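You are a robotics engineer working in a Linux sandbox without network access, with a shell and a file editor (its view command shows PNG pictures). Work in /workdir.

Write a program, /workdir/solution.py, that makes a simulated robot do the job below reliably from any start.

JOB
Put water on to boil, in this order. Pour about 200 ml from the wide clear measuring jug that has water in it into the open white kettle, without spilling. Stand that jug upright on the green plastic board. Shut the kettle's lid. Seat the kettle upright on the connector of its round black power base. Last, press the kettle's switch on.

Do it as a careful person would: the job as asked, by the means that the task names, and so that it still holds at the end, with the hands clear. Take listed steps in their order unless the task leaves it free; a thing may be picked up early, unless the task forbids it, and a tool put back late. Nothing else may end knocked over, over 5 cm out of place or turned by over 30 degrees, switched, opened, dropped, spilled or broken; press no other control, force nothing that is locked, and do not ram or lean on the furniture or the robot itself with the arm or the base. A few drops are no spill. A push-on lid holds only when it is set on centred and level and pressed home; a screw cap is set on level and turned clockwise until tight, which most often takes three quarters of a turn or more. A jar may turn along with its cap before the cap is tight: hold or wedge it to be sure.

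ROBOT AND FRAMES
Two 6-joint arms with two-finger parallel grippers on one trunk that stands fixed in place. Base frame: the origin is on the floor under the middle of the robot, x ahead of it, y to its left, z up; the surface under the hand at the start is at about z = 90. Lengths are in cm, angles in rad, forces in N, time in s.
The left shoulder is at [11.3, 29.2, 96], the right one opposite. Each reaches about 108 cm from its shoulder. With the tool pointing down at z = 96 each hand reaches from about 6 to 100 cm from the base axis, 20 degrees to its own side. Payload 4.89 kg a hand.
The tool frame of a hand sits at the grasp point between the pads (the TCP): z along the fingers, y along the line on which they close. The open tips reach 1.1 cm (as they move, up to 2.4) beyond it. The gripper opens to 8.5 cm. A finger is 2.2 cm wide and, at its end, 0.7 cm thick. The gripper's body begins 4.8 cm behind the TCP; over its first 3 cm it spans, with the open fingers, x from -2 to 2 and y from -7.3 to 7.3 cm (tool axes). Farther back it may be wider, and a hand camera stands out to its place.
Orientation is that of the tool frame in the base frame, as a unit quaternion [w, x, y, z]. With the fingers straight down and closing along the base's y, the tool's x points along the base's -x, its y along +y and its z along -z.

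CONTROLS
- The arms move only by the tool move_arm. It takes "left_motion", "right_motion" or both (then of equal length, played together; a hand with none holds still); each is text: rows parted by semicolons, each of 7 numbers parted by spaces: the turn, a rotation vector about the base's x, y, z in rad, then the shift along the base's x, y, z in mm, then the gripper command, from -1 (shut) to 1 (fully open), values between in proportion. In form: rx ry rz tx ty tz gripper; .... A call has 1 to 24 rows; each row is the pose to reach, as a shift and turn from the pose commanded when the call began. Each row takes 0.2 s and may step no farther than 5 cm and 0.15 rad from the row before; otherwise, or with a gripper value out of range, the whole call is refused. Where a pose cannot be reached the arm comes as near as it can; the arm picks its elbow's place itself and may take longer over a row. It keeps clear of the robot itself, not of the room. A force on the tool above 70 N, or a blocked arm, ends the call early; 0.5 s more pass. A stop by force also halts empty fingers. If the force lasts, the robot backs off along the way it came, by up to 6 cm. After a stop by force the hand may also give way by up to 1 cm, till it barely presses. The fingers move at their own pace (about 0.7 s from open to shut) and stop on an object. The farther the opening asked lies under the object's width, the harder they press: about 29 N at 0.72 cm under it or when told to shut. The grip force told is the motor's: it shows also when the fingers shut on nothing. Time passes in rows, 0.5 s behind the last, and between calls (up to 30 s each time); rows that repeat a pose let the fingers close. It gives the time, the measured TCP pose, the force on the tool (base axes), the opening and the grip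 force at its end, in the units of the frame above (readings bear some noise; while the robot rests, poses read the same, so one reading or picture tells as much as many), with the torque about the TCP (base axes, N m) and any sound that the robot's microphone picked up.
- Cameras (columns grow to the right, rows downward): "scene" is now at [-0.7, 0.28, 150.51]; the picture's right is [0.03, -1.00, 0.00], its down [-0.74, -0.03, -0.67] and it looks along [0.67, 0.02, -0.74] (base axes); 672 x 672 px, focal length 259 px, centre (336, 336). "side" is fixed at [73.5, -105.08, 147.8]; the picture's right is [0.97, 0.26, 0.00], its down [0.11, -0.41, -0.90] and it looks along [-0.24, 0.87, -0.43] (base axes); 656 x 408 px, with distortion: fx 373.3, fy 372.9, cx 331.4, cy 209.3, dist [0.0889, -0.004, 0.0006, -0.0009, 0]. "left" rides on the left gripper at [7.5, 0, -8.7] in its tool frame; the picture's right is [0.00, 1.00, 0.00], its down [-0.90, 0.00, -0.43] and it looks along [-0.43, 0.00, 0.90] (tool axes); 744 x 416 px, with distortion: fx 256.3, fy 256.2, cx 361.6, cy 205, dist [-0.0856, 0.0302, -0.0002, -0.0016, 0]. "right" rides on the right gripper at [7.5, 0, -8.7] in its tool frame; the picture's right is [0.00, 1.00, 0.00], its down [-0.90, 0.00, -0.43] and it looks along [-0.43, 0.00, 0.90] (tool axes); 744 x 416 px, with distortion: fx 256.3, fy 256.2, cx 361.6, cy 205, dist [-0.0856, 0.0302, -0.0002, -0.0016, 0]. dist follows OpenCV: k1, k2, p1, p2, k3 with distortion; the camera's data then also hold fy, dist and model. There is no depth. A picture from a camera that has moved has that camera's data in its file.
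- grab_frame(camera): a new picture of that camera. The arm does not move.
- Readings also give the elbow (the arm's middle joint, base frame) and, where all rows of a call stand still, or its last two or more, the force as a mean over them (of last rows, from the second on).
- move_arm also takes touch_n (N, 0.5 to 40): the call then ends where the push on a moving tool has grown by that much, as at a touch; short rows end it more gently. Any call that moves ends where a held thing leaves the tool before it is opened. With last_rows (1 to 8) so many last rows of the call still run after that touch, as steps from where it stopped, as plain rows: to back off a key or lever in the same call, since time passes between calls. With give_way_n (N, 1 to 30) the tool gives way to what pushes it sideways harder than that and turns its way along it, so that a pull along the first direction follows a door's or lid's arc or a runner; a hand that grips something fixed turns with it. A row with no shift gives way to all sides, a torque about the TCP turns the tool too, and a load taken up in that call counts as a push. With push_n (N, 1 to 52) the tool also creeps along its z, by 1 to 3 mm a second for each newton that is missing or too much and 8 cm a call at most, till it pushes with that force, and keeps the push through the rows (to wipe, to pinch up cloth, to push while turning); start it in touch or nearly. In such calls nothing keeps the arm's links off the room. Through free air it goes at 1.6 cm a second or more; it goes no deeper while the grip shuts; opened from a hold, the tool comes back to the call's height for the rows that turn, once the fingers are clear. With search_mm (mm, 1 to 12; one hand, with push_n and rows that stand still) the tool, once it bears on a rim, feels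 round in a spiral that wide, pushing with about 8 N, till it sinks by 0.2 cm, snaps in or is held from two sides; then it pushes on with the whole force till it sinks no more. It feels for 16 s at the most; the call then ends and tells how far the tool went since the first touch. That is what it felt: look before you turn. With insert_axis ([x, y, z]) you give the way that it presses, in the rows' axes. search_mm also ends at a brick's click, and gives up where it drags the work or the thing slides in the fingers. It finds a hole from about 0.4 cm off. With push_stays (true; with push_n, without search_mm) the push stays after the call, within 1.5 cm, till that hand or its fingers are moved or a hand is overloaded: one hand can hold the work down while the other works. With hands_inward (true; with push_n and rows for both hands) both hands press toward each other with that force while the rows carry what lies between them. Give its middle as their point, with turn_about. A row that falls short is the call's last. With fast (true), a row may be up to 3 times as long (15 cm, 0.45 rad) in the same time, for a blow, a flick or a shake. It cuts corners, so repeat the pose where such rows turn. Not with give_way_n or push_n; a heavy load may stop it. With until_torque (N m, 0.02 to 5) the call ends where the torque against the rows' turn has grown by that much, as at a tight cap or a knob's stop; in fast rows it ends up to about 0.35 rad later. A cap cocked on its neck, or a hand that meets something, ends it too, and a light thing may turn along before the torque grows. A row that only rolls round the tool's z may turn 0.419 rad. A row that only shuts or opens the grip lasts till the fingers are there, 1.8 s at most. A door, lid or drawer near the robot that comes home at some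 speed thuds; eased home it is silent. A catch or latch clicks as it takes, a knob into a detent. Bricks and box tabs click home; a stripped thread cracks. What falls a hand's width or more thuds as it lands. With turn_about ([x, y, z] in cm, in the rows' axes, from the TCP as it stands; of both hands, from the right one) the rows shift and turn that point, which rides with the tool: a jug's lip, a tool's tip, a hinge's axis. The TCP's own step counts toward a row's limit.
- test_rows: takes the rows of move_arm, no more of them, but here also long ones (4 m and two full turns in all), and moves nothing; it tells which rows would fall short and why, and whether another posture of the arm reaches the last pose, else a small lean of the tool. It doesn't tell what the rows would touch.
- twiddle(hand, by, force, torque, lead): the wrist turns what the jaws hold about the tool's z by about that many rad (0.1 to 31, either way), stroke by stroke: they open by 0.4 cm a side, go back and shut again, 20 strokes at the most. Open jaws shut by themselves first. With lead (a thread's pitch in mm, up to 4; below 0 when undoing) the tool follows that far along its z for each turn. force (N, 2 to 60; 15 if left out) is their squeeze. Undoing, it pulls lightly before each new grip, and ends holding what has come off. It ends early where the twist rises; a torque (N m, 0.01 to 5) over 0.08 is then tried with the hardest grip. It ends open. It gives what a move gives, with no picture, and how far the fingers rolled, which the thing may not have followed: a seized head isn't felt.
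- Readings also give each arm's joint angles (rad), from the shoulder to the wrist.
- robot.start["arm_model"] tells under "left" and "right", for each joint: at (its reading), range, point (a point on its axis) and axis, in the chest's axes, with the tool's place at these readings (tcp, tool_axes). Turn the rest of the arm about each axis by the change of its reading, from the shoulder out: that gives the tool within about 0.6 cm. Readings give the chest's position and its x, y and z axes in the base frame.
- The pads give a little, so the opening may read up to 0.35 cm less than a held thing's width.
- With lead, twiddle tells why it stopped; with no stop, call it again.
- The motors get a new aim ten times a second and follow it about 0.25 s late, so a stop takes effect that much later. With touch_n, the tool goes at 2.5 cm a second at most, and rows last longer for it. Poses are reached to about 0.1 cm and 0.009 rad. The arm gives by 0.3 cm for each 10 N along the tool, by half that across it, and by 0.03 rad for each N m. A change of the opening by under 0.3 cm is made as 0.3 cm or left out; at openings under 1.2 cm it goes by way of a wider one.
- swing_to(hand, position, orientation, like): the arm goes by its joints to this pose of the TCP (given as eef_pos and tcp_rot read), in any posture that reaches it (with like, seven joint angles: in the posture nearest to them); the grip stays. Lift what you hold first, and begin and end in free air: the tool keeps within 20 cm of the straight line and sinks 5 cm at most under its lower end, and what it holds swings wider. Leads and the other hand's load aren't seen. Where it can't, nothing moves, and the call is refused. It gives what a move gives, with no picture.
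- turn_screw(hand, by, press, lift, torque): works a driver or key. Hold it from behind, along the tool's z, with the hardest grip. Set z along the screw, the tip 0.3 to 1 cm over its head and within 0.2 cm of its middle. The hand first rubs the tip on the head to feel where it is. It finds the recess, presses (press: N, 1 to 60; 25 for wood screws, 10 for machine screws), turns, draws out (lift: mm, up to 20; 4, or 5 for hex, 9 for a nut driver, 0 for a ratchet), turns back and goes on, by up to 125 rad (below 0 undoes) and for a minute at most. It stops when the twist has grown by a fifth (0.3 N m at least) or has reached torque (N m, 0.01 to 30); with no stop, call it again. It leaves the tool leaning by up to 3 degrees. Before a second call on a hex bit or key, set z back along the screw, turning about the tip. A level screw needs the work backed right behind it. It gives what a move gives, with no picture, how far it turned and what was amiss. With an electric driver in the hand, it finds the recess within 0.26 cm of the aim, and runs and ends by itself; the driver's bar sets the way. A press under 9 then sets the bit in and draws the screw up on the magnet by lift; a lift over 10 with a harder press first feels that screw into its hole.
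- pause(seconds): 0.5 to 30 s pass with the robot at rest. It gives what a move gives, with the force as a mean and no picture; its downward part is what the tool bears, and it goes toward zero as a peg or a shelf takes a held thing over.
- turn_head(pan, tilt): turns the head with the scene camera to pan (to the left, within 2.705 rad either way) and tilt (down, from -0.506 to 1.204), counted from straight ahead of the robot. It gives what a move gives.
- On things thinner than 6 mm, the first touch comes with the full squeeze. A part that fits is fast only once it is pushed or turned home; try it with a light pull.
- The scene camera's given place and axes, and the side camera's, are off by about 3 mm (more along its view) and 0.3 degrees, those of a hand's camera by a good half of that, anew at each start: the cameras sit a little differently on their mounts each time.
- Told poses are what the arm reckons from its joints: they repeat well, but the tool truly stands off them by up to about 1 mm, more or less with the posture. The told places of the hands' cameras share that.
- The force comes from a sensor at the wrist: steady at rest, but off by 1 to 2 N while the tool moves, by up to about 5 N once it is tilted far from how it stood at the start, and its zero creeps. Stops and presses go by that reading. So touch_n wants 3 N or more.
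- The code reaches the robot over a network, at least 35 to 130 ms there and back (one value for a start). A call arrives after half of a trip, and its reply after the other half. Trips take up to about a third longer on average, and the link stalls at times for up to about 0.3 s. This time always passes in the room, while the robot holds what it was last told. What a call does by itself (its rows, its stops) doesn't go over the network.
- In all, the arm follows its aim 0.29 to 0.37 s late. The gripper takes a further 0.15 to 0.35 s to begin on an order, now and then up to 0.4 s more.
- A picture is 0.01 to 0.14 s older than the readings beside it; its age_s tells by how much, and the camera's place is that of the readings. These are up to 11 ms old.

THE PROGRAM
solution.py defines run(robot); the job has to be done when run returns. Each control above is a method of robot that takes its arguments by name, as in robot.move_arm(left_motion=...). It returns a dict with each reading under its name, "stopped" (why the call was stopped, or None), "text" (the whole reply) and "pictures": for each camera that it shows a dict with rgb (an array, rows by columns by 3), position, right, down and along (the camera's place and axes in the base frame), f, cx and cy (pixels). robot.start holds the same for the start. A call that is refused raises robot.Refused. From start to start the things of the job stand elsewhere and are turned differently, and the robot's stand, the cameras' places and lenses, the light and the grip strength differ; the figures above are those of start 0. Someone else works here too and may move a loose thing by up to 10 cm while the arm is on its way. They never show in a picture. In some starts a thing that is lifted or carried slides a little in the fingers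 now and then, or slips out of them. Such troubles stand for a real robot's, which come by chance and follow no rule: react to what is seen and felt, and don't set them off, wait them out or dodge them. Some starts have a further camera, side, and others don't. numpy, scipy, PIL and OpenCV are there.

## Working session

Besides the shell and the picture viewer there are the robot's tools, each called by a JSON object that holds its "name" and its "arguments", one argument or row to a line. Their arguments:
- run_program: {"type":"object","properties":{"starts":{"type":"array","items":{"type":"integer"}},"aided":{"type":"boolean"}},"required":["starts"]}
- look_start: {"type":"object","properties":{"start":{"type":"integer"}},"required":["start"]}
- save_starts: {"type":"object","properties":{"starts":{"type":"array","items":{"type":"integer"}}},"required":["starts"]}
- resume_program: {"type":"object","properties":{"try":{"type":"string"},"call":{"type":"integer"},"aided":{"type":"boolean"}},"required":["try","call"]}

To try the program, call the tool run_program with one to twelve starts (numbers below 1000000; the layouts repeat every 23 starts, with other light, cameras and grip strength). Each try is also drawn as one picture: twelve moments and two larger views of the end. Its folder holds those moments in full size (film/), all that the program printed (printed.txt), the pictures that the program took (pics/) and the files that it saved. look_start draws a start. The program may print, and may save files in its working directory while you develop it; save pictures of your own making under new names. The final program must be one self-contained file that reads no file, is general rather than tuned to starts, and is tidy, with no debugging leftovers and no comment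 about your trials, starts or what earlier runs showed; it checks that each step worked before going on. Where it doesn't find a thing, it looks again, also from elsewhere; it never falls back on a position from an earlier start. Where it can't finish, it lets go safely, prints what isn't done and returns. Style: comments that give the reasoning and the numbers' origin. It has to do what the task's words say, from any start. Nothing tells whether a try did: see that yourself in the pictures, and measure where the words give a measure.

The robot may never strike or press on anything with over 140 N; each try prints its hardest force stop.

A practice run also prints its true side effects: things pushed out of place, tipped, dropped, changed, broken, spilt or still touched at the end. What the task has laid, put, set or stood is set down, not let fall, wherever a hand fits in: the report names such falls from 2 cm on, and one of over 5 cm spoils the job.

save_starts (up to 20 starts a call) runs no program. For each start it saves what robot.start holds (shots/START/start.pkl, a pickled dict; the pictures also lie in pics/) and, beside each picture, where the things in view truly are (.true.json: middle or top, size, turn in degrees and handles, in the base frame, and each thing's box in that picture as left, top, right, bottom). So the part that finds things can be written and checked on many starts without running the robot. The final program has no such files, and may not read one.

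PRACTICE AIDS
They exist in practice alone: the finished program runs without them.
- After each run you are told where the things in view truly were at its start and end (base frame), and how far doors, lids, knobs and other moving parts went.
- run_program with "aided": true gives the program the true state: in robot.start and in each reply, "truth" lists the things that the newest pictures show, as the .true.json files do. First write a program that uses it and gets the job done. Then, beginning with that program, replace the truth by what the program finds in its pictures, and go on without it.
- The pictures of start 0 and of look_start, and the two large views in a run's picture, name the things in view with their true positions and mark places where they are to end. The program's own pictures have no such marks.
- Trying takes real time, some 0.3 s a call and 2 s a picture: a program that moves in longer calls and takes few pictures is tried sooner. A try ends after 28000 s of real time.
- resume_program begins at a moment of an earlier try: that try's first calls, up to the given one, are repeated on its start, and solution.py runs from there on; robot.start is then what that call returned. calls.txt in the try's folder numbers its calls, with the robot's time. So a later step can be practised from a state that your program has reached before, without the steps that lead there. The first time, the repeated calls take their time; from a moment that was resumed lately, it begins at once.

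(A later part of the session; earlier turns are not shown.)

```bash
cd /workdir; cat src/c_things.py src/d_vision.py
```

```text
# ---------------------------------------------------------------- the things
# Shapes were measured in close pictures taken from known camera poses. A thing's frame has its origin
# under its axis, x toward its handle and z up; so both vessels pour toward -x.
JUG_HEIGHT, JUG_RADIUS, JUG_FOOT, JUG_LIP = 14.45, 6.0, 5.03, np.array([-7.1, 0.0, 14.45])
KETTLE_HEIGHT, KETTLE_RADIUS, KETTLE_FOOT = 19.6, 6.0, 7.88
HINGE, LID_OPEN = np.array([6.05, 0.0, 19.8]), rad(82)
SWITCH_YAW = rad(-60)  # the switch is a lever at the foot, this far round from the handle
SWITCH = 11.3 * heading(SWITCH_YAW) + 2.6 * UP
BASE_RADIUS, BASE_DISH, BASE_HEIGHT, BASE_SEAT = 8.85, 7.75, 2.3, 1.6
BOARD_SIZE = np.array([38.0, 26.0, 1.1])

JUG_BALLS = np.vstack([np.c_[ring(r, z, 14), np.full(14, 0.5)] for r, z in ((4.6, 0.4), (4.9, 5), (5.2, 9.5), (5.6, 14))]
                      + [balls((-5.2, 0, 11.5), (-6.6, 0, 14.1), 0.5, 3), balls((9.5, 0, 4), (9.5, 0, 13), 1.2, 4)])
KETTLE_BALLS = np.vstack([np.c_[ring(r, z, 16), np.full(16, 0.6)] for r, z in ((7.1, 0.6), (6.7, 7), (6.1, 13), (5.4, 19.5))]
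                         + [balls((8.5, 0, 3.9), (11.8, 0, 5), 1.3, 3), balls((12.3, 0, 7), (12.1, 0, 17), 1.3, 4),
                            balls((-7.4, 0, 19), (0, 0, 22), 0.8, 2), [[*(SWITCH - 0.4 * UP), 1.3]]])


def jug_obstacles(jug):
    return [cone(jug, JUG_FOOT, JUG_RADIUS, JUG_HEIGHT), box((-7, -1.2, 2.8), (10.4, 1.2, 14), jug)]


def lid_pose(kettle, angle):
    """The frame in the middle of the lid's underside."""
    return kettle @ pose(HINGE, (0, angle, 0)) @ pose((-HINGE[0], 0, 0))


def kettle_obstacles(kettle, lid_angle):
    lid = lid_pose(kettle, lid_angle)
    return [cone(kettle, KETTLE_FOOT + 0.1, KETTLE_RADIUS, KETTLE_HEIGHT),
            cone(lid @ pose((0, 0, -0.7)), 6.1, 6.1, 1.7), cone(lid, 2, 2, 2.9),
            box((-8, -1.5, 17), (0, 1.5, 19.6), kettle), box((0, -1.2, 2.7), (13.6, 1.2, 19.2), kettle),
            box((0, -1.5, 0), (12.8, 1.5, 3), kettle @ upright((0, 0, 0), SWITCH_YAW))]


def kitchen_obstacles(corner):
    """The room, measured from the counter's back left corner, and the robot's own trunk."""
    blocks = [
        ((-77, -300, -90), (0, 0, 0)),  # counter
        ((-48, -300, 0), (-33, 0, 9.8)),  # the row of mugs and crockery
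        ((-33, -300, 0), (-24, -89, 8)), ((-33, -62, 0), (-25, 0, 5)),  # food and small things behind them
        ((-22, -300, 0), (0, -93, 30)),  # pitcher and bottles
        ((-28, -51, 0), (0, 0, 40)), ((-22, -55, 15), (-10, -50, 37)),  # blender and paper towels
        ((-31.5, -60, 51.3), (0, 0, 200)),  # wall cupboard
        ((0, -300, -90), (50, 100, 200)),  # wall
        ((-60, -300, 0), (0, -150, 38))]  # sink, tap and drying rack
    return [box(low, high, pose(corner)) for low, high in blocks] + [
        box((-30, -55, 0), (22, 55, 81)), cone(pose((-9, 0, 0)), 3, 3, 150), box((-13, -9, 148), (4, 9, 165))]


def load_clearance(shape, path, obstacles):
    return clearance(obstacles, placed(path, shape[:, :3]), shape[:, 3])


# ---------------------------------------------------------------- pictures
class Picture:
    """A camera's picture. `screens` are the balls (centres, radii) that may hide things in it."""

    def __init__(self, data, screens):
        self.rgb = np.asarray(data["rgb"], np.float32)
        self.eye = np.array(data["position"], float)
        self.axes = np.array([data["right"], data["down"], data["along"]], float)
        self.focal = np.array([data["f"], data.get("fy", data["f"])])
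        self.centre = np.array([data["cx"], data["cy"]])
        self.distortion = data.get("dist", np.zeros(5))
        self.screens = screens
        self.fields = {}

    def project(self, points):
        p = (points - self.eye) @ self.axes.T
        x, y = np.clip(np.moveaxis(p[..., :2] / np.maximum(p[..., 2:], 1e-3), -1, 0), -9, 9)
        k1, k2, p1, p2, k3 = self.distortion
        r = x * x + y * y
        gain = 1 + r * (k1 + r * (k2 + r * k3)) + 2 * (p1 * y + p2 * x)
        return np.stack([x * gain + p2 * r, y * gain + p1 * r], -1) * self.focal + self.centre

    def shows(self, points):
        pixels = self.project(points)
        inside = ((pixels > 2) & (pixels < np.array(self.rgb.shape[1::-1]) - 3)).all(-1)
        return inside & in_sight(self.eye, points, *self.screens)

    def features(self, channel, blur):
        """For each pixel the gradient, scaled by the strongest one nearby so that it is near 1 on any
        clear edge, whatever the light; and how much it looks like black plastic, from -1 to 1."""
        if (channel, blur) not in self.fields:
            image = cv2.GaussianBlur(channel(self.rgb), (0, 0), blur)
            slope = np.dstack([cv2.Sobel(image, cv2.CV_32F, *order) / 8 for order in ((1, 0), (0, 1))])
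            steepness = np.linalg.norm(slope, axis=2)
            strongest = cv2.dilate(steepness, np.ones((2 * round(blur + 1) + 1,) * 2))
            # The added floor, about three times the grain's gradient, keeps even areas near zero.
            slope /= strongest[..., None] + np.float32(1.5 / blur)
            # The plastic stays below a grey of 75 and is even; the stone is as dark, but speckled.
            even = 1 - 13 * blur * cv2.GaussianBlur(steepness, (0, 0), 1) / (np.abs(image) + 1)
            plastic = np.minimum(np.clip((100 - image) / 25, -1, 1), np.clip(even, -0.5, 1))
            self.fields[channel, blur] = np.dstack([slope, plastic]).astype(np.float32)
        return self.fields[channel, blur]


def in_sight(eye, points, centres, radii):
    """Whether the lines from the eye to the points miss all balls; those at the eye itself are its mount."""
    apart = np.linalg.norm(centres - eye, axis=1)
    centres, radii, apart = (a[apart > radii + 2] for a in (centres, radii, apart))
    along = unit(points - eye) @ (centres - eye).T
    hit = (along > 0) & (along < np.linalg.norm(points - eye, axis=-1)[:, None]) & (apart ** 2 - along ** 2 < radii ** 2)
    return ~hit.any(1)


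def sample(image, pixels):
    return cv2.remap(image, pixels.astype(np.float32), None, cv2.INTER_LINEAR)


def brightness(rgb):
    return rgb.mean(-1)


def greenness(rgb):
    return rgb[..., 1] - (rgb[..., 0] + rgb[..., 2]) / 2


# ---------------------------------------------------------------- outlines
# A thing is found by laying its outline over the pictures. An outline has a row for each of its points:
# place (3), direction (3), polarity and weight. Seen from the camera the thing lies to the left of the
# direction; the polarity tells whether it is brighter there than to the right, darker, or either.
# Points marked PLASTIC lie within a black part instead: its edges hardly show on the dark stone.
BRIGHT, DARK, EITHER, PLASTIC = 1, -1, 0, 2
GLARE = 0.4  # pixels by which the bright side of an edge spreads over the dark one


def edge(points, polarity, weight=1.0):
    """A sharp edge through these points."""
    n = len(points)
    return np.c_[points, unit(np.gradient(points, axis=0)), np.full(n, polarity), np.full(n, weight)]


def tube(axis, radii, eye, polarity, weight=1.0):
    """The two sides of a round body with these radii about the points of its axis, as the eye sees them."""
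    radii = np.broadcast_to(radii, len(axis))[:, None]
    step = np.gradient(axis, axis=0)
    ahead = unit(step)
    taper = np.gradient(radii, axis=0) / np.linalg.norm(step, axis=1, keepdims=True)
    height = ((eye - axis) * ahead).sum(1, keepdims=True)
    out = eye - axis - height * ahead
    # The line of sight grazes the body this far round from the side that faces the eye.
    cosine = (radii + taper * height) / np.linalg.norm(out, axis=1, keepdims=True)
    sine = np.sqrt(np.maximum(1 - cosine ** 2, 0))
    sides = []
    for side in (1, -1):
        spoke = cosine * unit(out) + side * sine * np.cross(ahead, unit(out))
        sides.append(np.c_[axis + radii * spoke, side * unit(ahead + taper * spoke),
                           np.full(len(axis), polarity), weight * (sine > 0.1)])
    return np.vstack(sides)


def polyline(corners, step=0.8):
    corners = np.array(corners, float)
    marks = np.r_[0, np.cumsum(np.linalg.norm(np.diff(corners, axis=0), axis=1))]
    return np.transpose([np.interp(np.arange(step / 2, marks[-1], step), marks, axis) for axis in corners.T])


def spouted_rim(radius, z, reach, width):
    """A rim that is drawn out toward -x into a spout, in the shape of a bell curve."""
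    angle = np.linspace(-np.pi, np.pi, 60, endpoint=False)
    angle -= 0.35 * np.sin(angle)  # closer steps at the spout
    return (radius + reach * np.exp(-(angle / width) ** 2))[:, None] * heading(angle + np.pi) + z * UP


def unhidden(parts, eye, solids):
    """The parts of an outline, less what the thing's own solids hide."""
    rows = np.vstack(parts)
    rays = rows[:, :3] + unit(eye - rows[:, :3]) * np.arange(0.8, 22, 0.8)[:, None, None]
    seen = rows[:, 7] > 0
    for distance in solids:
        seen &= distance(rays).min(0) > 0
    return rows[seen]


def jug_outline(eye, round_only=False):
    axis = np.linspace((0, 0, 0.6), (0, 0, 11), 14)
    body = [tube(axis, np.interp(axis[:, 2], (0, JUG_HEIGHT), (JUG_FOOT, JUG_RADIUS - 0.05)), eye, BRIGHT, 0.7),
            edge(ring(JUG_FOOT, 0.1, 36), BRIGHT, 0.7)]
    if not round_only:
        # The handle is a strap, 2.3 cm wide and 1 cm thick, so its breadth depends on the view.
        bar = polyline([(6.3, 0, 13.5), (8.5, 0, 13.25), (9.55, 0, 12), (9.5, 0, 9), (9.35, 0, 3.5)], 0.6)
        facing = unit(np.cross(np.gradient(bar, axis=0), eye - bar))[:, 1]
        body.append(tube(bar, np.sqrt(0.25 + 1.07 * facing ** 2), eye, BRIGHT))
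    rim = spouted_rim(JUG_RADIUS, JUG_HEIGHT, 0 if round_only else 1.16, 0.3)
    return np.vstack([edge(rim, BRIGHT),
                      unhidden(body, eye, [cone(np.eye(4), JUG_FOOT - 0.3, JUG_RADIUS - 0.4, JUG_HEIGHT)])])


def kettle_outline(eye, round_only=False, lid_angle=0.0):
    """The white wall ends 1.9 cm over the counter, on a black foot; the mouth is dark, lid or no lid."""
    axis = np.linspace((0, 0, 2.2), (0, 0, 18), 20)
    parts = [tube(axis, np.interp(axis[:, 2], (2, KETTLE_HEIGHT), (KETTLE_FOOT, KETTLE_RADIUS)), eye, BRIGHT),
             edge(ring(KETTLE_FOOT - 0.06, 1.82, 56), BRIGHT),
             edge(spouted_rim(5.56, KETTLE_HEIGHT, 0 if round_only else 2.0, 0.28), DARK, 0.7)]
    if not round_only:
        bar = polyline([(6.8, 0, 17.95), (9.5, 0, 18), (11.3, 0, 17.4), (12.15, 0, 15.8), (12.5, 0, 7),
                        (11.95, 0, 5.3), (10.3, 0, 4.05), (8.2, 0, 4.05)])
        lid = lid_pose(np.eye(4), lid_angle)
        parts += [tube(bar, 1.1, eye, EITHER, 0.8), edge(bar[1:], PLASTIC, 0.4),
                  edge(placed(lid, ring(5.85, 0, 44)), EITHER, 0.6)]
        parts = [unhidden(parts, eye, [cone(lid, 5.5, 5.5, 0.6)])]
        parts += [edge(placed(lid, ring(radius, 0.3, 4 * radius)), PLASTIC, 0.3) for radius in (2, 3, 4)]
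    return unhidden(parts, eye, [cone(pose((0, 0, 1.9)), KETTLE_FOOT - 0.4, KETTLE_RADIUS - 0.5, KETTLE_HEIGHT - 2.2)])


def base_outline(eye):
    """Black on dark stone: whether an edge is light or dark depends on what it mirrors."""
    foot = unhidden([edge(ring(BASE_RADIUS, 0.3, 48), EITHER, 0.5)], eye,
                    [cone(np.eye(4), BASE_RADIUS - 0.2, BASE_RADIUS - 0.2, BASE_HEIGHT)])
    return np.vstack([edge(ring(radius, BASE_HEIGHT, 56), EITHER) for radius in (BASE_RADIUS, BASE_DISH)] + [foot])


def board_outline(eye):
    """Its frame lies in its top. The corners are rounded, and left out."""
    corners = np.array([(1, 1, 0), (-1, 1, 0), (-1, -1, 0), (1, -1, 0)]) * BOARD_SIZE / 2
    return np.vstack([edge(polyline([a, b], 1.0)[2:-2], BRIGHT) for a, b in zip(corners, np.roll(corners, -1, 0))])


def kitchen_outline(eye):
    """The top of the stone upstand, the counter's left end, the gleam along its front, the cupboard's side."""
    lines = [((-1, -140, 7.7), (-1, -10, 7.7), DARK), ((-10, 0, 0), (-76, 0, 0), DARK),
             ((-75.5, 0, 0), (-75.5, -100, 0), BRIGHT), ((-76.5, 0, 0), (-76.5, -100, 0), DARK),
             ((-30.6, -59.2, 51.8), (0, -59.2, 51.8), BRIGHT),
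             ((-30.6, -59.2, 52), (-30.6, -59.2, 80), DARK), ((0, -58.7, 52), (0, -58.7, 80), BRIGHT)]
    return np.vstack([edge(polyline([a, b], 1.5), polarity) for a, b, polarity in lines])


def matcher(outline, near, pictures, blur, channel=brightness, summed=False):
    """A function that rates poses close to `near`, from about 0 (clutter) to 1 (every edge in its place).

    To choose between poses that show different parts, the ratings of the points are summed instead:
    their mean would favour a pose that hides the faint parts.
    """
    views = []
    for picture in pictures:
        eye = point(np.linalg.inv(near), picture.eye)
        rows = outline(eye)
        rows = rows[picture.shows(placed(near, rows[:, :3]))]
        if len(rows):
            start, end = (picture.project(placed(near, rows[:, :3] + s * rows[:, 3:6])) for s in (0, 0.05))
            # An edge that is seen end-on is short in the picture, and counts for less.
            weights = rows[:, 7] * np.linalg.norm(np.cross(unit(rows[:, :3] - eye), rows[:, 3:6]), axis=1)
            views.append((picture, rows[:, :3], rows[:, 6], weights, unit(end - start + 1e-9)))
    # A few points may match by chance, so a small part of an outline cannot rate high.
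    total = sum(view[3].sum() for view in views) + 10

    def rate(poses):
        sums = np.zeros(len(poses))
        for picture, points, polarity, weights, direction in views:
            left = direction[:, ::-1] * (1, -1)
            pixels = picture.project(placed(poses, points)) - GLARE * polarity[:, None] * left
            found = sample(picture.features(channel, blur), pixels)
            across, along = (found[..., :2] * left).sum(-1), (found[..., :2] * direction).sum(-1)
            sums += np.select([polarity == PLASTIC, polarity == EITHER], [found[..., 2], across ** 2 - along ** 2],
                              np.maximum(across * polarity, 0) ** 2 - along ** 2 / 2) @ weights
        return sums - 0.05 * total if summed else sums / total
    return rate


def evidence(outline, at, pictures):
    return matcher(outline, at, pictures, 1.0, summed=True)(at[None])[0]


def refine(outline, guess, pictures, spread, channel=brightness, pivot=(0, 0, 0)):
    """The best pose near a guess, and its rating. `spread` tells how far it may be off: three shifts
    along its own axes and three turns about the pivot. Each round draws tries like the last one's best."""
    dice = np.random.default_rng(0)
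    mean, scatter = np.zeros(6), np.eye(6)

    def poses(tries):
        moves = np.tile(np.eye(4), (len(tries), 1, 1))
        moves[:, :3, :3] = Rotation.from_rotvec((tries * spread)[:, 3:]).as_matrix()
        moves[:, :3, 3] = (tries * spread)[:, :3] + pivot
        return guess @ moves @ pose(-np.array(pivot))

    for blur in (2.0, 2.0, 2.0, 1.0, 1.0, 1.0, 1.0):
        rate = matcher(outline, poses(mean[None])[0], pictures, blur, channel)
        tries = dice.multivariate_normal(mean, scatter, 70 * np.count_nonzero(spread))
        # The small penalty keeps the guess in those directions that the pictures do not show.
        best = tries[np.argsort(0.002 * (tries ** 2).sum(1) - rate(poses(tries)))[:len(tries) // 12]]
        mean, scatter = best.mean(0), 1.3 * np.cov(best.T) + 0.05 * scatter
    return poses(mean[None])[0], rate(poses(mean[None]))[0]


def rating(hit):
    return hit[1]


def scan(outline, low, high, z, yaws, pictures, channel=brightness, keep=3):
    """The most promising upright poses in a rectangle, each from a tile of its own."""
    offsets = np.array([pose((x, y, 0)) for x in np.arange(-4, 4, 0.5) for y in np.arange(-4, 4, 0.5)])
    found = []
    for x, y, yaw in itertools.product(*(np.arange(a + 4, b + 4, 8) for a, b in zip(low, high)), yaws):
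        near = upright((x, y, z), yaw)
        ratings = matcher(outline, near, pictures, 2.0, channel)(offsets @ near)
        found.append((offsets[ratings.argmax()] @ near, ratings.max()))
    return [at for at, _ in sorted(found, key=rating)[-keep:]]


def find_vessel(outline, low, high, z, pictures):
    """Search a rectangle for a vessel: first for its round body, then for the turn of handle and spout."""
    body = partial(outline, round_only=True)
    hits = [refine(body, at, pictures, (0.5, 0.5, 0, 0, 0, 0)) for at in scan(body, low, high, z, [0], pictures)]
    middle = max(hits, key=rating)[0][:3, 3]
    nearby = np.array([pose((x, y, 0), (0, 0, yaw)) for x in (-0.2, 0, 0.2) for y in (-0.2, 0, 0.2)
                       for yaw in rad(np.arange(-6, 6, 1.5))])
    hits = []
    for near in (upright(middle, yaw) for yaw in rad(np.arange(0, 360, 12))):
        sums = matcher(outline, near, pictures, 1.0, summed=True)(near @ nearby)
        hits.append((near @ nearby[sums.argmax()], sums.max()))
    hits = [refine(outline, at, pictures, (0.25, 0.25, 0, 0, 0, 0.04)) for at, _ in sorted(hits, key=rating)[-3:]]
    return max(hits, key=lambda hit: evidence(outline, hit[0], pictures))


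def find_round(outline, low, high, pictures):
    """Search a rectangle of the counter for a thing whose turn is known or does not matter."""
    return max((refine(outline, at, pictures, (0.6, 0.6, 0, 0, 0, 0))
                for at in scan(outline, low, high, COUNTER, [0], pictures)), key=rating)


def find_board(low, high, pictures):
    """The board is near the greenest patch of its size in the first picture; its edges do the rest."""
    z = COUNTER + BOARD_SIZE[2]
    grid = np.stack(np.meshgrid(*map(np.arange, np.subtract(low, 15), np.add(high, 15)), z, indexing="ij"), -1)[:, :, 0]
    green = cv2.GaussianBlur(sample(greenness(pictures[0].rgb), pictures[0].project(grid)), (0, 0), 9)
    middle = grid[np.unravel_index(green.argmax(), green.shape)][:2]
    hits = scan(board_outline, middle - 4, middle + 4, z, rad(np.arange(0, 180, 5)), pictures, greenness, 2)
    return max((refine(board_outline, at, pictures, (0.7, 0.7, 0, 0, 0, 0.04), greenness) for at in hits), key=rating)
```

```bash
cd /workdir; cat src/e_plans.py src/f_water.py
```

```text
# ---------------------------------------------------------------- plans
APPROACH = 9.0  # the fingers come in straight from this far
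OPENING = 4.5  # leaves a good centimetre on each side of a handle
LIFT = 3.0
SAFE = 0.7  # the least clearance: what the arm's model and a sighting may be off together


def handle_grip(wall, z, pitch, roll):
    """The top bar of a handle between the pads, the finger tips against the wall below it.

    The tips then bear the weight's turning moment, which the pads' friction alone would not hold.
    Nearly shut, they reach 2.3 cm beyond the TCP, and their corners lie 1.1 cm to its side.
    """
    return tool_pose((wall + 2.3 * np.cos(pitch) + 1.1 * np.sin(pitch), 0, z), np.pi, pitch, roll)


@dataclass(eq=False)
class Vessel:
    name: str
    balls: np.ndarray
    outline: callable
    bar: float  # the handle's width as the gripper reads it
    lean: float  # its tilt while it is carried
    grips: list  # the best first


# Tipped by 30 degrees the jug hangs right under the hand, and the hand points nearly straight down, so it
# can turn the jug anywhere. Only from some 700 ml on would that spill.
JUG = Vessel("the jug", JUG_BALLS, jug_outline, 2.15, rad(30),
             [handle_grip(5.65, 12.6, rad(pitch), 0) for pitch in (55, 65, 45, 75)])
# With the camera under the hand, it shows the kettle's foot and what lies below it.
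KETTLE = Vessel("the kettle", KETTLE_BALLS, kettle_outline, 2.3, 0.0,
                [handle_grip(5.85, 16.15, rad(pitch), np.pi) for pitch in (80, 76, 73, 70, 67, 63)])


def room_for(hand, path, opening, obstacles, touched=()):
    """The arm's clearance along a path of the tool; far below zero if it cannot follow the path."""
    q = inverse(hand, path)
    return -99 if q is None else arm_clearance(hand, q, opening, obstacles, touched)


def room_to_take(hand, vessel, at, grip, obstacles):
    """Clearance for coming in and lifting; the same holds for setting down and drawing back."""
    tool = at @ grip
    return room_for(hand, line(backed(tool, APPROACH), tool, shifted(tool, LIFT * UP)), OPENING, obstacles)


def room_to_carry(hand, vessel, path, grip, obstacles):
    room = room_for(hand, path @ grip, vessel.bar, obstacles)
    return room if room < SAFE else min(room, load_clearance(vessel.balls, path, obstacles))


def routes(start, goal, lean, bypass):
    """Paths of a held vessel between two poses, turning either way: (cost, path), the cheapest first.

    Besides the straight one there are paths that go over the crockery, or round the point `bypass`.
    """
    # Tipping about the middle of the foot lowers its edge, 5 cm out; the vessel rises by as much.
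    a, b = (T[:3, 3] + 5 * max(np.sin(lean) - np.sin(tilt_of(T)), 0) * UP for T in (start, goal))
    high = max(a[2], b[2], COUNTER + 11.5 + 5 * np.sin(lean))
    over_a, over_b = np.r_[a[:2], high], np.r_[b[:2], high]
    tracks = [[a, b], [a, over_a, over_b, b]]
    if bypass is None:
        # The gap at the wall is entered from the front, sinking, to stay under the cupboard.
        tracks += [[a, over_a, over_b - (28, side, 0), over_b - (short, side / 2, 0), b]
                   for short in (5, 12) for side in (0, 8)]
    else:
        first, last = (np.arctan2(*(p - bypass)[1::-1]) for p in (a, b))
        sweep = wrap(last - first)
        for sweep in (sweep, sweep - 2 * np.pi * np.sign(sweep)):
            for radius in (18, 24):
                arc = bypass + radius * heading(first + sweep * np.linspace(0.2, 0.9, 6))
                tracks.append([a, *np.c_[arc[:, :2], np.full(6, high)], b])
    turn = wrap(yaw_of(goal) - yaw_of(start))
    found = []
    for track in map(np.array, tracks):
        marks = np.r_[0, np.cumsum(np.linalg.norm(np.diff(track, axis=0), axis=1) + 1e-6)]
        for sweep in (turn, turn - 2 * np.pi * np.sign(turn)):
            share = np.linspace(0, 1, int(max(marks[-1] / 2.5, abs(sweep) / 0.1)) + 2)
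            at = np.transpose([np.interp(share * marks[-1], marks, axis) for axis in track.T])
            # What slips beyond the counter's front edge, near x = 35, would fall to the floor.
            cost = marks[-1] + 10 * abs(sweep) + 4 * max(0, 39 - track[:, 0].min())
            found.append((cost, leaning(at, yaw_of(start) + share * sweep, lean)))
    return sorted(found, key=lambda route: route[0])


def tightness(room):
    """What little clearance costs, in centimetres of detour."""
    return 10 * max(0, 2.5 - room) + 100 * max(0, 1.3 - room)


def best_route(hand, vessel, start, goal, grip, obstacles, bypass=None):
    """The cheapest route with room enough: (cost, path), or None."""
    best = None
    for cost, path in routes(start, goal, vessel.lean, bypass):
        if best and cost > best[0] - 15:
            break
        if inverse(hand, path @ grip) is not None:
            path = np.concatenate([line(start, path[0])[:-1], path, line(path[-1], goal)[1:]])
            room = room_to_carry(hand, vessel, path, grip, obstacles)
            if room >= SAFE and (not best or cost + tightness(room) < best[0]):
                best = cost + tightness(room), path
    return best


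def pour_path(kettle, yaw, tilts, wet):
    """Jug poses for these tilts. From the tilt `wet` on, the lip stays over the kettle's mouth.

    The stream leaves the lip forward by about 1.5 cm, so the lip stands that far short of the middle.
    Below `wet` the jug draws back, as its body would else swing down into the kettle.
    """
    dry = np.maximum(0, 1 - tilts / wet)[:, None]
    # The jug's underside falls away from the lip, and has to pass over the kettle's spout.
    height = 2.2 + np.maximum(0, 5.0 / np.tan(np.maximum(tilts, wet)) - 0.8)[:, None]
    lip = kettle[:3, 3] + (1.5 + 14 * dry) * heading(yaw) + (KETTLE_HEIGHT + height + 2 * dry) * UP
    return leaning(lip, yaw, tilts) @ pose(-JUG_LIP)


def plan_pour(hand, start, grip, kettle, wet, obstacles):
    """Ways to bring the held jug to the kettle and pour, the cheapest first: (cost, yaw, route)."""
    found = []
    # The open lid stands at the handle's side, so the jug comes from the side of the spout.
    for yaw in yaw_of(kettle) + np.pi + rad(np.arange(-44, 45, 11)):
        pour = pour_path(kettle, yaw, np.arange(JUG.lean, rad(85), rad(4)), wet)
        room = room_to_carry(hand, JUG, pour, grip, obstacles)
        route = room >= SAFE and best_route(hand, JUG, start, pour[0], grip, obstacles, kettle[:3, 3])
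        if route:
            found.append((route[0] + tightness(room), yaw, route[1]))
    return sorted(found, key=lambda option: option[0])


def plan_set_down(hand, vessel, start, grip, goals, obstacles, bypass=None, usable=None):
    """The cheapest route to just over one of the goals (cost, pose): (cost, goal, route), or None."""
    best = None
    bounds = [cost + np.linalg.norm((goal - start)[:2, 3]) + 10 * abs(wrap(yaw_of(goal) - yaw_of(start)))
              for cost, goal in goals]
    for k in np.argsort(bounds):
        cost, goal = goals[k]
        if best and bounds[k] > best[0] - 30:
            break
        room = room_to_take(hand, vessel, goal, grip, obstacles)
        route = room >= SAFE and best_route(hand, vessel, start, shifted(goal, LIFT * UP), grip, obstacles, bypass)
        if route:
            cost += route[0] + tightness(room)
            if (not best or cost < best[0]) and (not usable or usable(goal)):
                best = cost, goal, route[1]
    return best


def board_spots(board):
    """Places for the jug: the board's middle, or along it, yet short of the grip hole at one end."""
    return [(5 * abs(along), upright(point(board, (along, 0, 0)), yaw))
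            for along in (0, -4, 4, -8, 8) for yaw in rad(np.arange(0, 360, 15))]


def base_spots(base):
    """The kettle on its base, with both its handle and its switch turned toward the robot."""
    return [(abs(yaw - 200) / 2, upright(point(base, BASE_SEAT * UP), rad(yaw))) for yaw in range(150, 241, 10)]


def counter_spots(corner, near):
    """Places in the counter's free front strip, for setting a vessel down on the way."""
    return [(abs(aside), upright((corner[0] - 64, near[1, 3] + aside, COUNTER), yaw))
            for aside in (0, -7, 7, -14, 14, -28, 28) for yaw in rad(np.arange(0, 360, 30))]


def fingertip_paths(tips, facing, pitches):
    """Tool paths that lead the tips of the shut fingers along these points, in various orientations."""
    for pitch, turn, roll in itertools.product(pitches, (0, 30, -30, 60, -60), (180, 0, 90, -90)):
        yield line(*(backed(tool_pose(tip, facing + rad(turn), rad(pitch), rad(roll)), 2.4) for tip in tips))


def views(hand, target, distance, elevations):
    """Joint angles from which the hand's camera looks at a point, with the tool poses."""
    for elevation, azimuth, roll in itertools.product(rad(elevations), rad(np.arange(0, 360, 30)), (0, np.pi)):
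        eye = target + distance * (np.cos(elevation) * heading(azimuth) + np.sin(elevation) * UP)
        tool = camera_pose(eye, target, azimuth + roll)
        q = inverse(hand, tool)
        if q is not None:
            yield q[0], tool, eye


# ---------------------------------------------------------------- the water
# The wrist's force sensor drifts by as much as 200 ml weigh, so the water is measured by sight. The inside
# of the jug is a cone on a flat floor; the water fills it up to a level plane.
JUG_FLOOR, JUG_BORE, JUG_TAPER = 0.5, 4.85, 0.062  # the floor's height, the radius at z = 0 and its growth
JUG_CREST = np.array([-6.35, 0.0, JUG_HEIGHT])  # the flow ends when the water is level with this point


def volume_below(up, level):
    """The millilitres in the jug below the plane `up` . p = level, summed over thin slices."""
    z, thickness = np.linspace(JUG_FLOOR, JUG_HEIGHT, 200, endpoint=False, retstep=True)
    z += thickness / 2
    radius = JUG_BORE + JUG_TAPER * z
    chord = np.clip((up[2] * z - level) / (np.hypot(up[0], up[1]) * radius + 1e-9), -1, 1)
    return (radius ** 2 * (np.arccos(chord) - chord * np.sqrt(1 - chord ** 2))).sum() * thickness


def retained(tilt):
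    """What stays in the jug at a tilt: all that lies below the crest of its spout."""
    up = leaning((0, 0, 0), 0, tilt)[2, :3]
    return volume_below(up, up @ JUG_CREST)


def tilt_for(volume):
    tilts = rad(np.arange(90, 0, -1))
    return np.interp(volume, [retained(tilt) for tilt in tilts], tilts)


def shore_outline(eye, up, level):
    """Where the water meets the wall, as far as it is seen through the jug's mouth."""
    spoke = ring(1, 0, 90)
    slope = spoke @ up
    z = (level - JUG_BORE * slope) / (up[2] + JUG_TAPER * slope)
    rows = edge((JUG_BORE + JUG_TAPER * z)[:, None] * spoke + z[:, None] * UP, EITHER)
    crossing = rows[:, :3] + (eye - rows[:, :3]) * ((JUG_HEIGHT - z) / (eye[2] - z))[:, None]
    return rows[(z > JUG_FLOOR + 0.8) & (np.hypot(crossing[:, 0], crossing[:, 1]) < JUG_RADIUS - 0.6)]


def shore_ratings(jug, picture, volumes):
    """How well the picture of the tipped jug shows a shore line for each of these volumes."""
    up = jug[2, :3]
    levels = np.linspace(-5, 12, 100)
    levels = np.interp(volumes, [volume_below(up, level) for level in levels], levels)
    return np.array([matcher(partial(shore_outline, up=up, level=level), jug, [picture], 1.0)(jug[None])[0]
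                     for level in levels])
```

```bash
cd /workdir; cat src/g_job.py; ls tools runs; cat tools/sub.py tools/ev.py tools/mock.py tools/planstat.py
```

```text
# ---------------------------------------------------------------- the job
WANTED = 200.0  # millilitres
SURE = 0.17  # things that are there rate above 0.2, the best of the clutter about 0.12
# Where a hand waits, as joint angles: high, and out of the way of the other arm and the head's camera.
PARKED = {"left": np.array([-0.55, -0.45, 1.35, 0.9, np.pi / 2, 0]),
          "right": np.array([-1.0, 0.0, 1.15, 1.15, np.pi / 2, 0])}


class Upset(Unfinished):
    """Something moved or slipped; the step can begin again from a new look."""


class Job:
    def __init__(self, robot):
        self.link = Link(robot)
        self.left, self.right = Arm(self.link, "left"), Arm(self.link, "right")
        self.at = {}  # the poses of the two vessels, as last seen
        self.corner = self.board = self.base = None
        self.lid_angle = LID_OPEN
        self.holder = self.held = self.grip = None  # the arm, its vessel and the tool's pose in that
        self.filled = self.water = None  # millilitres in the jug, at first and now

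    # ------------------------------------------------------------ moving
    def other(self, arm):
        return self.right if arm is self.left else self.left

    def obstacles(self, arm, but=None):
        found = kitchen_obstacles(self.corner) + [cluster(*self.other(arm).body())]
        if JUG in self.at and but is not JUG:
            found += jug_obstacles(self.at[JUG])
        if KETTLE in self.at and but is not KETTLE:
            found += kettle_obstacles(self.at[KETTLE], self.lid_angle)
        if self.held and arm is not self.holder:
            found.append(cluster(*self.load()))
        return found

    def load(self):
        return placed(self.at[self.held], self.held.balls[:, :3]), self.held.balls[:, 3]

    def travel(self, arm, goal):
        """Move an empty hand to these joint angles, round everything known."""
        way = plan_way(arm.hand, arm.joints, goal, arm.opening, self.obstacles(arm))
        if way is None or not arm.follow(forward(arm.hand, way)[0]):
            raise Upset(f"the {arm.hand} arm has no free way")

    def park(self, arm):
        if np.abs(arm.joints - PARKED[arm.hand]).max() > 0.05:
            self.travel(arm, PARKED[arm.hand])

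    # ------------------------------------------------------------ seeing
    def picture(self, data):
        screens = [self.left.body(), self.right.body()]
        return Picture(data, tuple(np.concatenate(part) for part in zip(*screens)))

    def look(self, camera):
        return self.picture(self.link.call("grab_frame", camera=camera)["pictures"][camera])

    def look_from(self, arm, target, distance, elevations, unlike=()):
        """Take a picture of a point from the nearest free place, well away from the earlier pictures."""
        obstacles = self.obstacles(arm)
        region = target + ring(5, 0, 6)
        options = sorted(views(arm.hand, target, distance, elevations),
                         key=lambda view: np.abs(view[0] - arm.joints) @ (1, 1, 1, 0.7, 0.5, 0.3))
        for q, tool, eye in options:
            sight = np.linspace(eye, region, 12)[:8]
            if (all(np.linalg.norm(eye - picture.eye) > distance / 2 for picture in unlike)
                    and clearance(obstacles, sight, 0) > 0
                    and arm_clearance(arm.hand, q[None], arm.opening, obstacles) > 3):
                self.travel(arm, q)
                return [self.look(arm.hand)]
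        return []

    def outline(self, vessel):
        return partial(kettle_outline, lid_angle=self.lid_angle) if vessel is KETTLE else jug_outline

    def search(self, name, find, pictures, places, arms):
        """Find a thing in the pictures; failing that, look at these places from elsewhere."""
        hit = find(pictures)
        for place, arm in itertools.product(places, arms):
            if rating(hit) >= SURE:
                break
            more = self.look_from(arm, place, 38, (80, 65, 50), pictures)
            if more:
                pictures = pictures + more
                hit = find(more + [self.look("scene")])
        if rating(hit) < SURE:
            raise Unfinished(f"{name} cannot be found")
        return hit[0]

    def free_arms(self):
        return [arm for arm in (self.left, self.right) if arm is not self.holder]

    def survey(self):
        first = [self.picture(self.link.reply["pictures"][camera]) for camera in ("scene", "left", "right")]
        # The robot stands within a hand's breadth of the same place before the counter.
        corner = find_round(kitchen_outline, (98, 72), (122, 96), first[:1])
        for pan in (0.3, 0.0, 0.6):
            if rating(corner) < SURE:
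                self.link.call("turn_head", pan=pan, tilt=0.65)
                corner = find_round(kitchen_outline, (94, 68), (126, 100), [self.look("scene")])
        if rating(corner) < SURE:
            raise Unfinished("the counter cannot be made out")
        self.corner = corner[0][:3, 3]
        low, high = self.corner[:2] - (76, 140), self.corner[:2] - (48, 10)
        places = [self.corner - (62, aside, -10) for aside in (75, 45, 105)]
        for vessel in (KETTLE, JUG):
            find = partial(find_vessel, self.outline(vessel), low, high, COUNTER)
            self.at[vessel] = self.search(vessel.name, find, first, places, self.free_arms())
        self.board = self.search("the board", partial(find_board, low, high), first, places[::-1], [self.right])

    def sight(self, vessel, pictures):
        """Find a standing vessel anew, as far round its last place as someone may have moved it.

        Tells whether it has stayed.
        """
        was = self.at[vessel]
        find = partial(find_vessel, self.outline(vessel), was[:2, 3] - 12, was[:2, 3] + 12, was[2, 3])
        places = [point(was, 14 * UP)] * 3
        self.at[vessel] = self.search(vessel.name, find, pictures, places, self.free_arms())
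        distance, angle = gap(was, self.at[vessel])
        return distance < 1.5 and angle < rad(12)

    def sight_from_above(self, vessel, arm):
        close = self.look_from(arm, point(self.at[vessel], 14 * UP), 32, (75, 60))
        self.sight(vessel, close + [self.look("scene")])

    def check_hold(self):
        """Make sure of the held vessel, and measure how it now sits in the fingers. Gives the picture."""
        arm, vessel = self.holder, self.held
        picture = self.look(arm.hand)
        # Between the pads it can shift and pivot in the plane of its handle, and hardly otherwise.
        spread = np.array([0.3, 0.15, 0.3, 0.015, 0.04, 0.015])
        at, rated = max((refine(vessel.outline, arm.pose @ np.linalg.inv(self.grip), [picture], spread * wide,
                                pivot=self.grip[:3, 3]) for wide in (1, 3)), key=rating)
        if abs(arm.read("gripper_width") - vessel.bar) > 0.7:
            raise Upset(f"{vessel.name} slipped out of the fingers")
        self.at[vessel], self.grip = at, np.linalg.inv(at) @ arm.pose
        return picture

    # ------------------------------------------------------------ handling
    def take(self, arm, vessel, grip):
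        arm.grip(OPENING)
        self.travel(arm, inverse(arm.hand, backed(self.at[vessel] @ grip, APPROACH))[0])
        if not self.sight(vessel, [self.look(arm.hand)]):
            raise Upset(f"{vessel.name} has been moved")
        tool = self.at[vessel] @ grip
        arrived = arm.go(backed(tool, APPROACH)) and arm.go(tool, step=0.5, touch_n=6)
        seen, rated = refine(vessel.outline, self.at[vessel], [self.look(arm.hand)], (0.3, 0.3, 0, 0, 0, 0.03))
        if gap(arm.pose, seen @ grip)[0] > 0.8 or abs(arm.grip(0) - vessel.bar) > 0.4:
            self.let_go(arm)
            raise Upset(f"the fingers missed the handle of {vessel.name}")
        self.holder, self.held, self.grip = arm, vessel, np.linalg.inv(seen) @ arm.pose
        self.at[vessel] = seen
        self.carry(line(seen, shifted(seen, LIFT * UP)), step=0.7)
        self.check_hold()

    def carry(self, path, step=2.0, turn=0.08):
        """Lead the held vessel along a path; gently, so that water stays calm and the grip holds."""
        arm, vessel = self.holder, self.held
        arrived = arm.follow(np.concatenate([arm.pose[None], path[1:] @ self.grip]), step, turn)
        self.at[vessel] = arm.pose @ np.linalg.inv(self.grip)
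        if abs(arm.read("gripper_width") - vessel.bar) > 0.7:
            raise Upset(f"{vessel.name} slipped out of the fingers")
        if not arrived:
            raise Upset(f"the arm stopped short with {vessel.name}")

    def lower(self, goal):
        """Lower the held vessel onto a place until it bears there. Gives its height over that place."""
        arm, vessel = self.holder, self.held
        self.carry(line(self.at[vessel], shifted(goal, 2 * UP), shifted(goal, 1 * UP)), step=0.7)
        if arm.go(shifted(goal, -1.2 * UP) @ self.grip, step=0.12, touch_n=5):
            raise Upset(f"nothing bears {vessel.name}")
        self.at[vessel] = arm.pose @ np.linalg.inv(self.grip)
        return self.at[vessel][2, 3] - goal[2, 3]

    def let_go(self, arm):
        arm.grip(OPENING)
        self.holder = self.held = self.grip = None
        arm.go(backed(arm.pose, APPROACH), step=1.5)

    def set_down(self, goal, route):
        vessel, arm = self.held, self.holder
        self.carry(route)
        self.check_hold()
        self.lower(goal)
        self.let_go(arm)
        self.at[vessel] = goal

    def spots_on_counter(self, vessel):
        board = box(-BOARD_SIZE / 2, BOARD_SIZE / 2, self.board)
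        return [spot for spot in counter_spots(self.corner, self.at[vessel]) if board(point(spot[1], -UP + UP)) > 8]

    def plan_move(self, arm, vessel, start, goals, grips=None, usable=None):
        """How to take a standing vessel to one of the goals: (grip, goal, route), or None."""
        obstacles = self.obstacles(arm, vessel)
        for grip in grips or vessel.grips:
            plan = (room_to_take(arm.hand, vessel, start, grip, obstacles) >= SAFE and plan_set_down(
                arm.hand, vessel, shifted(start, LIFT * UP), grip, goals, obstacles, usable=usable))
            if plan:
                return grip, *plan[1:]
        return None

    def plan_held(self, goals, usable=None):
        vessel = self.held
        bypass = self.at[KETTLE][:3, 3] if vessel is JUG else None
        return plan_set_down(self.holder.hand, vessel, self.at[vessel], self.grip, goals,
                             self.obstacles(self.holder, vessel), bypass, usable)

    def rearrange(self, vessel, usable):
        """Stand a vessel on the counter in a better way, when the left arm cannot work with it as it is."""
        for arm in (self.left, self.right):
            self.park(self.other(arm))
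            plan = self.plan_move(arm, vessel, self.at[vessel], self.spots_on_counter(vessel), usable=usable)
            if plan:
                self.take(arm, vessel, plan[0])
                plan = self.plan_held([(0, plan[1])])
                if not plan:
                    raise Upset(f"there is no way to turn {vessel.name}")
                self.set_down(*plan[1:])
                self.park(self.right)
                return self.sight_from_above(vessel, self.left)
        raise Unfinished(f"{vessel.name} is out of reach")

    # ------------------------------------------------------------ pouring
    def grip_for_pouring(self, jug):
        obstacles = self.obstacles(self.left, JUG)
        for grip in JUG.grips:
            if (room_to_take("left", JUG, jug, grip, obstacles) >= SAFE
                    and plan_pour("left", shifted(jug, LIFT * UP), grip, self.at[KETTLE], rad(50), obstacles)):
                return grip
        return None

    def measure_water(self):
        picture = self.check_hold()
        volumes = np.arange(20, 600, 2.0)
        ratings = shore_ratings(self.at[JUG], picture, volumes)
        return volumes[ratings.argmax()]

    def pour(self):
        self.park(self.right)
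        self.sight_from_above(JUG, self.left)
        if self.grip_for_pouring(self.at[JUG]) is None:
            self.rearrange(JUG, lambda jug: self.grip_for_pouring(jug) is not None)
        self.take(self.left, JUG, self.grip_for_pouring(self.at[JUG]))
        jug = self.at[JUG]
        self.carry(line(jug, leaning(jug[:3, 3] + 2.5 * UP, yaw_of(jug), JUG.lean)), turn=0.05)
        self.link.call("pause", seconds=2)
        self.water = self.measure_water()
        if self.filled is None:
            self.filled = self.water
        wet, end = tilt_for(self.water) - rad(8), tilt_for(self.filled - WANTED)
        _, yaw, route = plan_pour("left", self.at[JUG], self.grip, self.at[KETTLE], wet, self.obstacles(self.left, JUG))[0]
        self.carry(route)

        def tilt(to, turn):
            now = tilt_of(self.at[JUG])
            self.carry(pour_path(self.at[KETTLE], yaw, np.linspace(now, to, 30), wet), turn=turn)

        kettle = self.at[KETTLE]
        self.sight(KETTLE, [self.look("scene")])
        self.at[KETTLE] = kettle
        self.water = self.measure_water()
        tilt(wet, 0.04)
        self.sight(KETTLE, [self.look("scene")])
        self.at[KETTLE] = kettle
        self.measure_water()
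        tilt(end - rad(3), 0.006)
        self.check_hold()
        tilt(end, 0.006)
        self.link.call("pause", seconds=5)
        self.check_hold()
        tilt(wet, 0.04)
        self.measure_water()
        tilt(JUG.lean, 0.06)
        self.link.call("pause", seconds=1)
        self.water = self.measure_water()
        print(f"Poured {self.filled - self.water:.0f} of {self.filled:.0f} ml.")

    def stand_jug_on_board(self):
        plan = self.plan_held(board_spots(self.board))
        if not plan:
            plan = self.plan_held(self.spots_on_counter(JUG), lambda jug: self.plan_move(self.right, JUG, jug, board_spots(self.board)))
            self.set_down(*plan[1:])
            self.park(self.left)
            self.sight_from_above(JUG, self.right)
            self.take(self.right, JUG, self.plan_move(self.right, JUG, self.at[JUG], board_spots(self.board))[0])
            plan = self.plan_held(board_spots(self.board))
        arm = self.holder
        self.set_down(*plan[1:])
        self.sight(JUG, [self.look(arm.hand)])
        self.park(self.right)

    def poke(self, paths, obstacles, touched):
        """Bring the left hand's shut fingers to the start of the roomiest path, and give that path."""
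        arm = self.left
        arm.grip(0)
        options = []
        for path in paths:
            q = inverse("left", path)
            room = -99 if q is None else arm_clearance("left", q, 0, obstacles, touched)
            if room >= SAFE:
                options.append((len(options) + tightness(room) + 5 * np.abs(q[0] - arm.joints).max(), q[0], path))
        if not options:
            raise Unfinished("the fingers cannot get there")
        _, start, path = min(options, key=lambda option: option[0])
        self.travel(arm, start)
        return path

    def shut_lid(self):
        arm = self.left
        self.sight_from_above(KETTLE, arm)
        kettle = self.at[KETTLE]
        tips = [point(kettle @ pose(HINGE, (0, angle, 0)), (-10.3, 0, 0)) for angle in rad([112, 90, 75, 60])]
        sweep = [o for angle in rad([82, 60]) for o in kettle_obstacles(kettle, angle)]
        path = self.poke(fingertip_paths([tips[0] + 5 * UP, *tips], yaw_of(kettle) + np.pi, (80, 60)), self.obstacles(arm, KETTLE), sweep)
        self.look(arm.hand)
        clicks = self.link.clicks
        arm.follow(path, step=0.5, touch_n=6)
        self.link.call("pause", seconds=1)
        arm.go(shifted(arm.pose, 4 * UP))
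        self.look(arm.hand)
        if self.link.clicks == clicks:
            raise Upset("the lid did not catch")
        self.lid_angle = 0.0

    def find_base(self, arm):
        low, high = self.corner[:2] - (26, 100), self.corner[:2] - (6, 45)
        places = [self.corner - (14, aside, -2) for aside in (72, 80, 64)]
        pictures = self.look_from(arm, places[0], 38, (60, 50))
        self.base = self.search("the power base", partial(find_round, base_outline, low, high), pictures, places, self.free_arms())

    def seat_kettle(self):
        arm = self.left
        self.find_base(self.right)
        self.park(self.right)
        self.sight_from_above(KETTLE, arm)

        def plan_seat(kettle):
            return self.plan_move(arm, KETTLE, kettle, base_spots(self.base), KETTLE.grips[:3])

        if not plan_seat(self.at[KETTLE]):
            self.rearrange(KETTLE, plan_seat)
        self.take(arm, KETTLE, plan_seat(self.at[KETTLE])[0])
        _, goal, route = self.plan_held(base_spots(self.base))
        self.carry(route)
        picture = self.check_hold()
        self.lower(goal)
        self.look(arm.hand)
        self.let_go(arm)
        self.at[KETTLE] = goal
        self.sight(KETTLE, [self.look(arm.hand)])

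    def press_switch(self):
        arm = self.left
        kettle = self.at[KETTLE]
        tip = point(kettle, SWITCH)
        out = heading(yaw_of(kettle) + SWITCH_YAW)
        path = self.poke(fingertip_paths([tip + 7 * UP + 3 * out, tip + 1.2 * UP], yaw_of(kettle) + SWITCH_YAW + np.pi, (70, 60, 80)),
                         self.obstacles(arm, KETTLE), kettle_obstacles(kettle, 0))
        self.look(arm.hand)
        clicks = self.link.clicks
        arm.follow(path, step=0.5, touch_n=5)
        self.look(arm.hand)
        arm.go(shifted(path[-1], -2.8 * UP), step=0.1, touch_n=9)
        self.look(arm.hand)
        arm.go(path[-1], path[0], step=1)
        self.look(arm.hand)
        self.park(arm)


def run(robot):
    job = Job(robot)
    for step in (job.survey, job.pour, job.stand_jug_on_board, job.shut_lid, job.seat_kettle, job.press_switch):
        step()
runs:
003_start0
004_start0
005_start6
006_start0
007_start0
008_start0
009_start0
010_start0
010_start1
010_start2
010_start3
011_start3
012_start3
013_start3

tools:
calib.py
cam.py
diag.py
ev.py
kin.py
maps.py
maps2.py
mock.py
mont.py
planstat.py
sub.py
truth.py
vis.py
vis2.py
yawtest.py
def sub(f,*pairs):
    s=open('/workdir/src/'+f).read()
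    for a,b in zip(pairs[::2],pairs[1::2]):
        assert s.count(a)==1,(f,a,s.count(a)); s=s.replace(a,b)
    open('/workdir/src/'+f,'w').write(s)
import sys,glob,json; sys.path[:0]=['/workdir/tools','/workdir']
from vis import *; from cam import loadpic
def records(run):
    run=glob.glob(f'/workdir/runs/{run}*')[0]
    meta=json.load(open(run+'/meta.json')); files=sorted((f for f in glob.glob(run+'/pics/*.png') if not f.split('/')[-1].startswith('000')),key=lambda f:int(f.split('/')[-1].split('_')[0]))
    files=files[-len(meta):]
    out=[]
    for m,f in zip(meta,files):
        assert f.endswith(m['camera']+'.png'),(f,m['camera'])
        p=Picture(loadpic(f),screens(m['r'])); m['file']=f; m['at']={k:np.array(v) for k,v in m['at'].items()}
        if m['grip'] is not None: m['grip']=np.array(m['grip'])
        out.append((p,m))
    return out
def perr(A,P):
    D=np.linalg.inv(P)@A; return np.r_[D[:3,3],np.degrees(Rotation.from_matrix(D[:3,:3]).as_rotvec())].round(2)
if __name__=='__main__':
    for k,(p,m) in enumerate(records(sys.argv[1])): print(k,m['n'],m['file'].split('/')[-1],m['by'],m['held'])
"""Kinematic stand-in for the robot: only checks that plans exist and rows are legal."""
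import sys,copy; sys.path[:0]=['/workdir','/workdir/tools']
from job import *
import truth as TR
class Mock:
    class Refused(Exception): pass
    def __init__(s,start):
        s.start=TR.load(start); s.T=TR.truth(start); s.start['truth']=list(s.T.values()); s.r={k:v for k,v in s.start.items() if k!='pictures'}; s.n=0
        s.P={h:forward(h,np.delete(s.r[h+'_joint angles'],2)[None])[0][0] for h in('left','right')}
    def reply(s,dt):
        s.n+=1; s.r=dict(s.r); s.r['time']=round(s.r['time']+dt,1); s.r['pictures']={}; return s.r
    def move_arm(s,left_motion=None,right_motion=None,**kw):
        h='left' if left_motion else 'right'
        rows=np.array([[float(x) for x in r.split()] for r in (left_motion or right_motion).split(';')]); assert len(rows)<=24
        P0=s.P[h]; path=[P0]
        for r in rows:
            T=pose(P0[:3,3]+r[3:6]/10,r[:3]); T[:3,:3]=T[:3,:3]@P0[:3,:3]; path.append(T)
        path=np.array(path); d,a=gap(path[:-1],path[1:]); assert d.max()<=5 and a.max()<=.15,(d.max(),a.max())
        q=inverse(h,path[-1]); 
        if q is None: print('MOCK: unreachable',path[-1][:3,3]); q=np.delete(s.r[h+'_joint angles'],2)[None]
        r=s.reply(.2*len(rows)+.5); s.P[h]=path[-1]; x,y,z,w=Rotation.from_matrix(path[-1][:3,:3]).as_quat()
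        r[h+'_eef_pos']=list(path[-1][:3,3]); r[h+'_tcp_rot']=[w,x,y,z]; r[h+'_joint angles']=list(np.insert(q[0],2,0)); r[h+'_gripper_width']=(rows[-1,6]+1)*4.25
        return r
    def grab_frame(s,camera):
        r=s.reply(.1); r['pictures']={camera:s.start['pictures'][camera]}; return r
    def pause(s,seconds): return s.reply(seconds)
    def turn_head(s,pan,tilt): return s.reply(1)
if __name__=='__main__':
    import runpy
    m=Mock(int(sys.argv[1])); runpy.run_path('/workdir/solution.py')['run'](m); print('mock calls',m.n,'time',m.r['time'])
import sys,time; sys.path[:0]=['/workdir/tools','/workdir']
from truth import *
from devlib import *
def layout(s):
    T=truth(s); b=T['plastic board']
    return true_pose(T,'measuring jug'),true_pose(T,'kettle'),np.r_[T['kettle base']['centre'][:2],90],upright((*b['centre'][:2],91.1),rad(b['yaw'])),true_corner(s)
def rnd(d):
    sh=np.r_[d.uniform(-5,5,2),0]
    while 1:
        j=np.array([d.uniform(39,51),d.uniform(-10,14),90]); k=np.array([d.uniform(42,52),d.uniform(19,48),90])
        if np.linalg.norm(j-k)>22: break
    return upright(j+sh,d.uniform(-np.pi,np.pi)),upright(k+sh,d.uniform(-np.pi,np.pi)),sh+[d.uniform(92,99),d.uniform(4,21),90],upright(sh+(d.uniform(44,49),d.uniform(-41,-34),91.1),rad(d.uniform(-100,-80))),sh+(110,84.2,90)
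def test(jug,ket,base,board,corner):
    base=np.r_[base[:2],90]
    obs=kitchen_obstacles(corner)+kettle_obstacles(ket,LID_OPEN); out=[]
    for pitch,g in zip((55,65,45,75),JUG.grips):
        r=room_to_take('left',JUG,jug,g,obs)
        if r<SAFE: out.append(f'{pitch}:take {r:.1f}'); continue
        P=plan_pour('left',shifted(jug,3*UP),g,ket,rad(50),obs)
        if not P: out.append(f'{pitch}:nopour'); continue
        for c,yaw,route in P[:2]:
            b=plan_set_down('left',JUG,route[-1],g,board_spots(board),obs,ket[:3,3])
            if b: break
        if b:
            out.append(f'OK {pitch} n{len(P)} cost {c:.0f} off {np.degrees(wrap(yaw-yaw_of(ket)-np.pi)):.0f} yaw {np.degrees(wrap(yaw)):.0f} minx {route[:,0,3].min():.0f} place {b[0]:.0f} {np.degrees(yaw_of(b[1])):.0f} {np.linalg.norm(b[1][:2,3]-board[:2,3]):.0f}'); break
        out.append(f'{pitch}:noplace')
    obs=kitchen_obstacles(corner)
    for i,g in enumerate(KETTLE.grips):
        r=room_to_take('left',KETTLE,ket,g,obs)
        if r<SAFE: out.append(f'K{i}:take {r:.1f}'); continue
        b=plan_set_down('left',KETTLE,shifted(ket,3*UP),g,base_spots(base),obs)
        if b: out.append(f'K{i} OK {b[0]:.0f} yaw {np.degrees(yaw_of(b[1]))%360:.0f}'); break
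        out.append(f'K{i} noplace')
    return out
if __name__=='__main__':
    L=[(s,layout(s)) for s in starts() if s<23 or s==28] if len(sys.argv)<2 else [(i,rnd(np.random.default_rng(i))) for i in range(int(sys.argv[1]))]
    for s,l in L:
        t=time.time(); o=test(*l)
        print(s,np.round(l[0][:2,3]),round(np.degrees(yaw_of(l[0]))),np.round(l[1][:2,3]),round(np.degrees(yaw_of(l[1]))),o,round(time.time()-t,1),flush=True)
```

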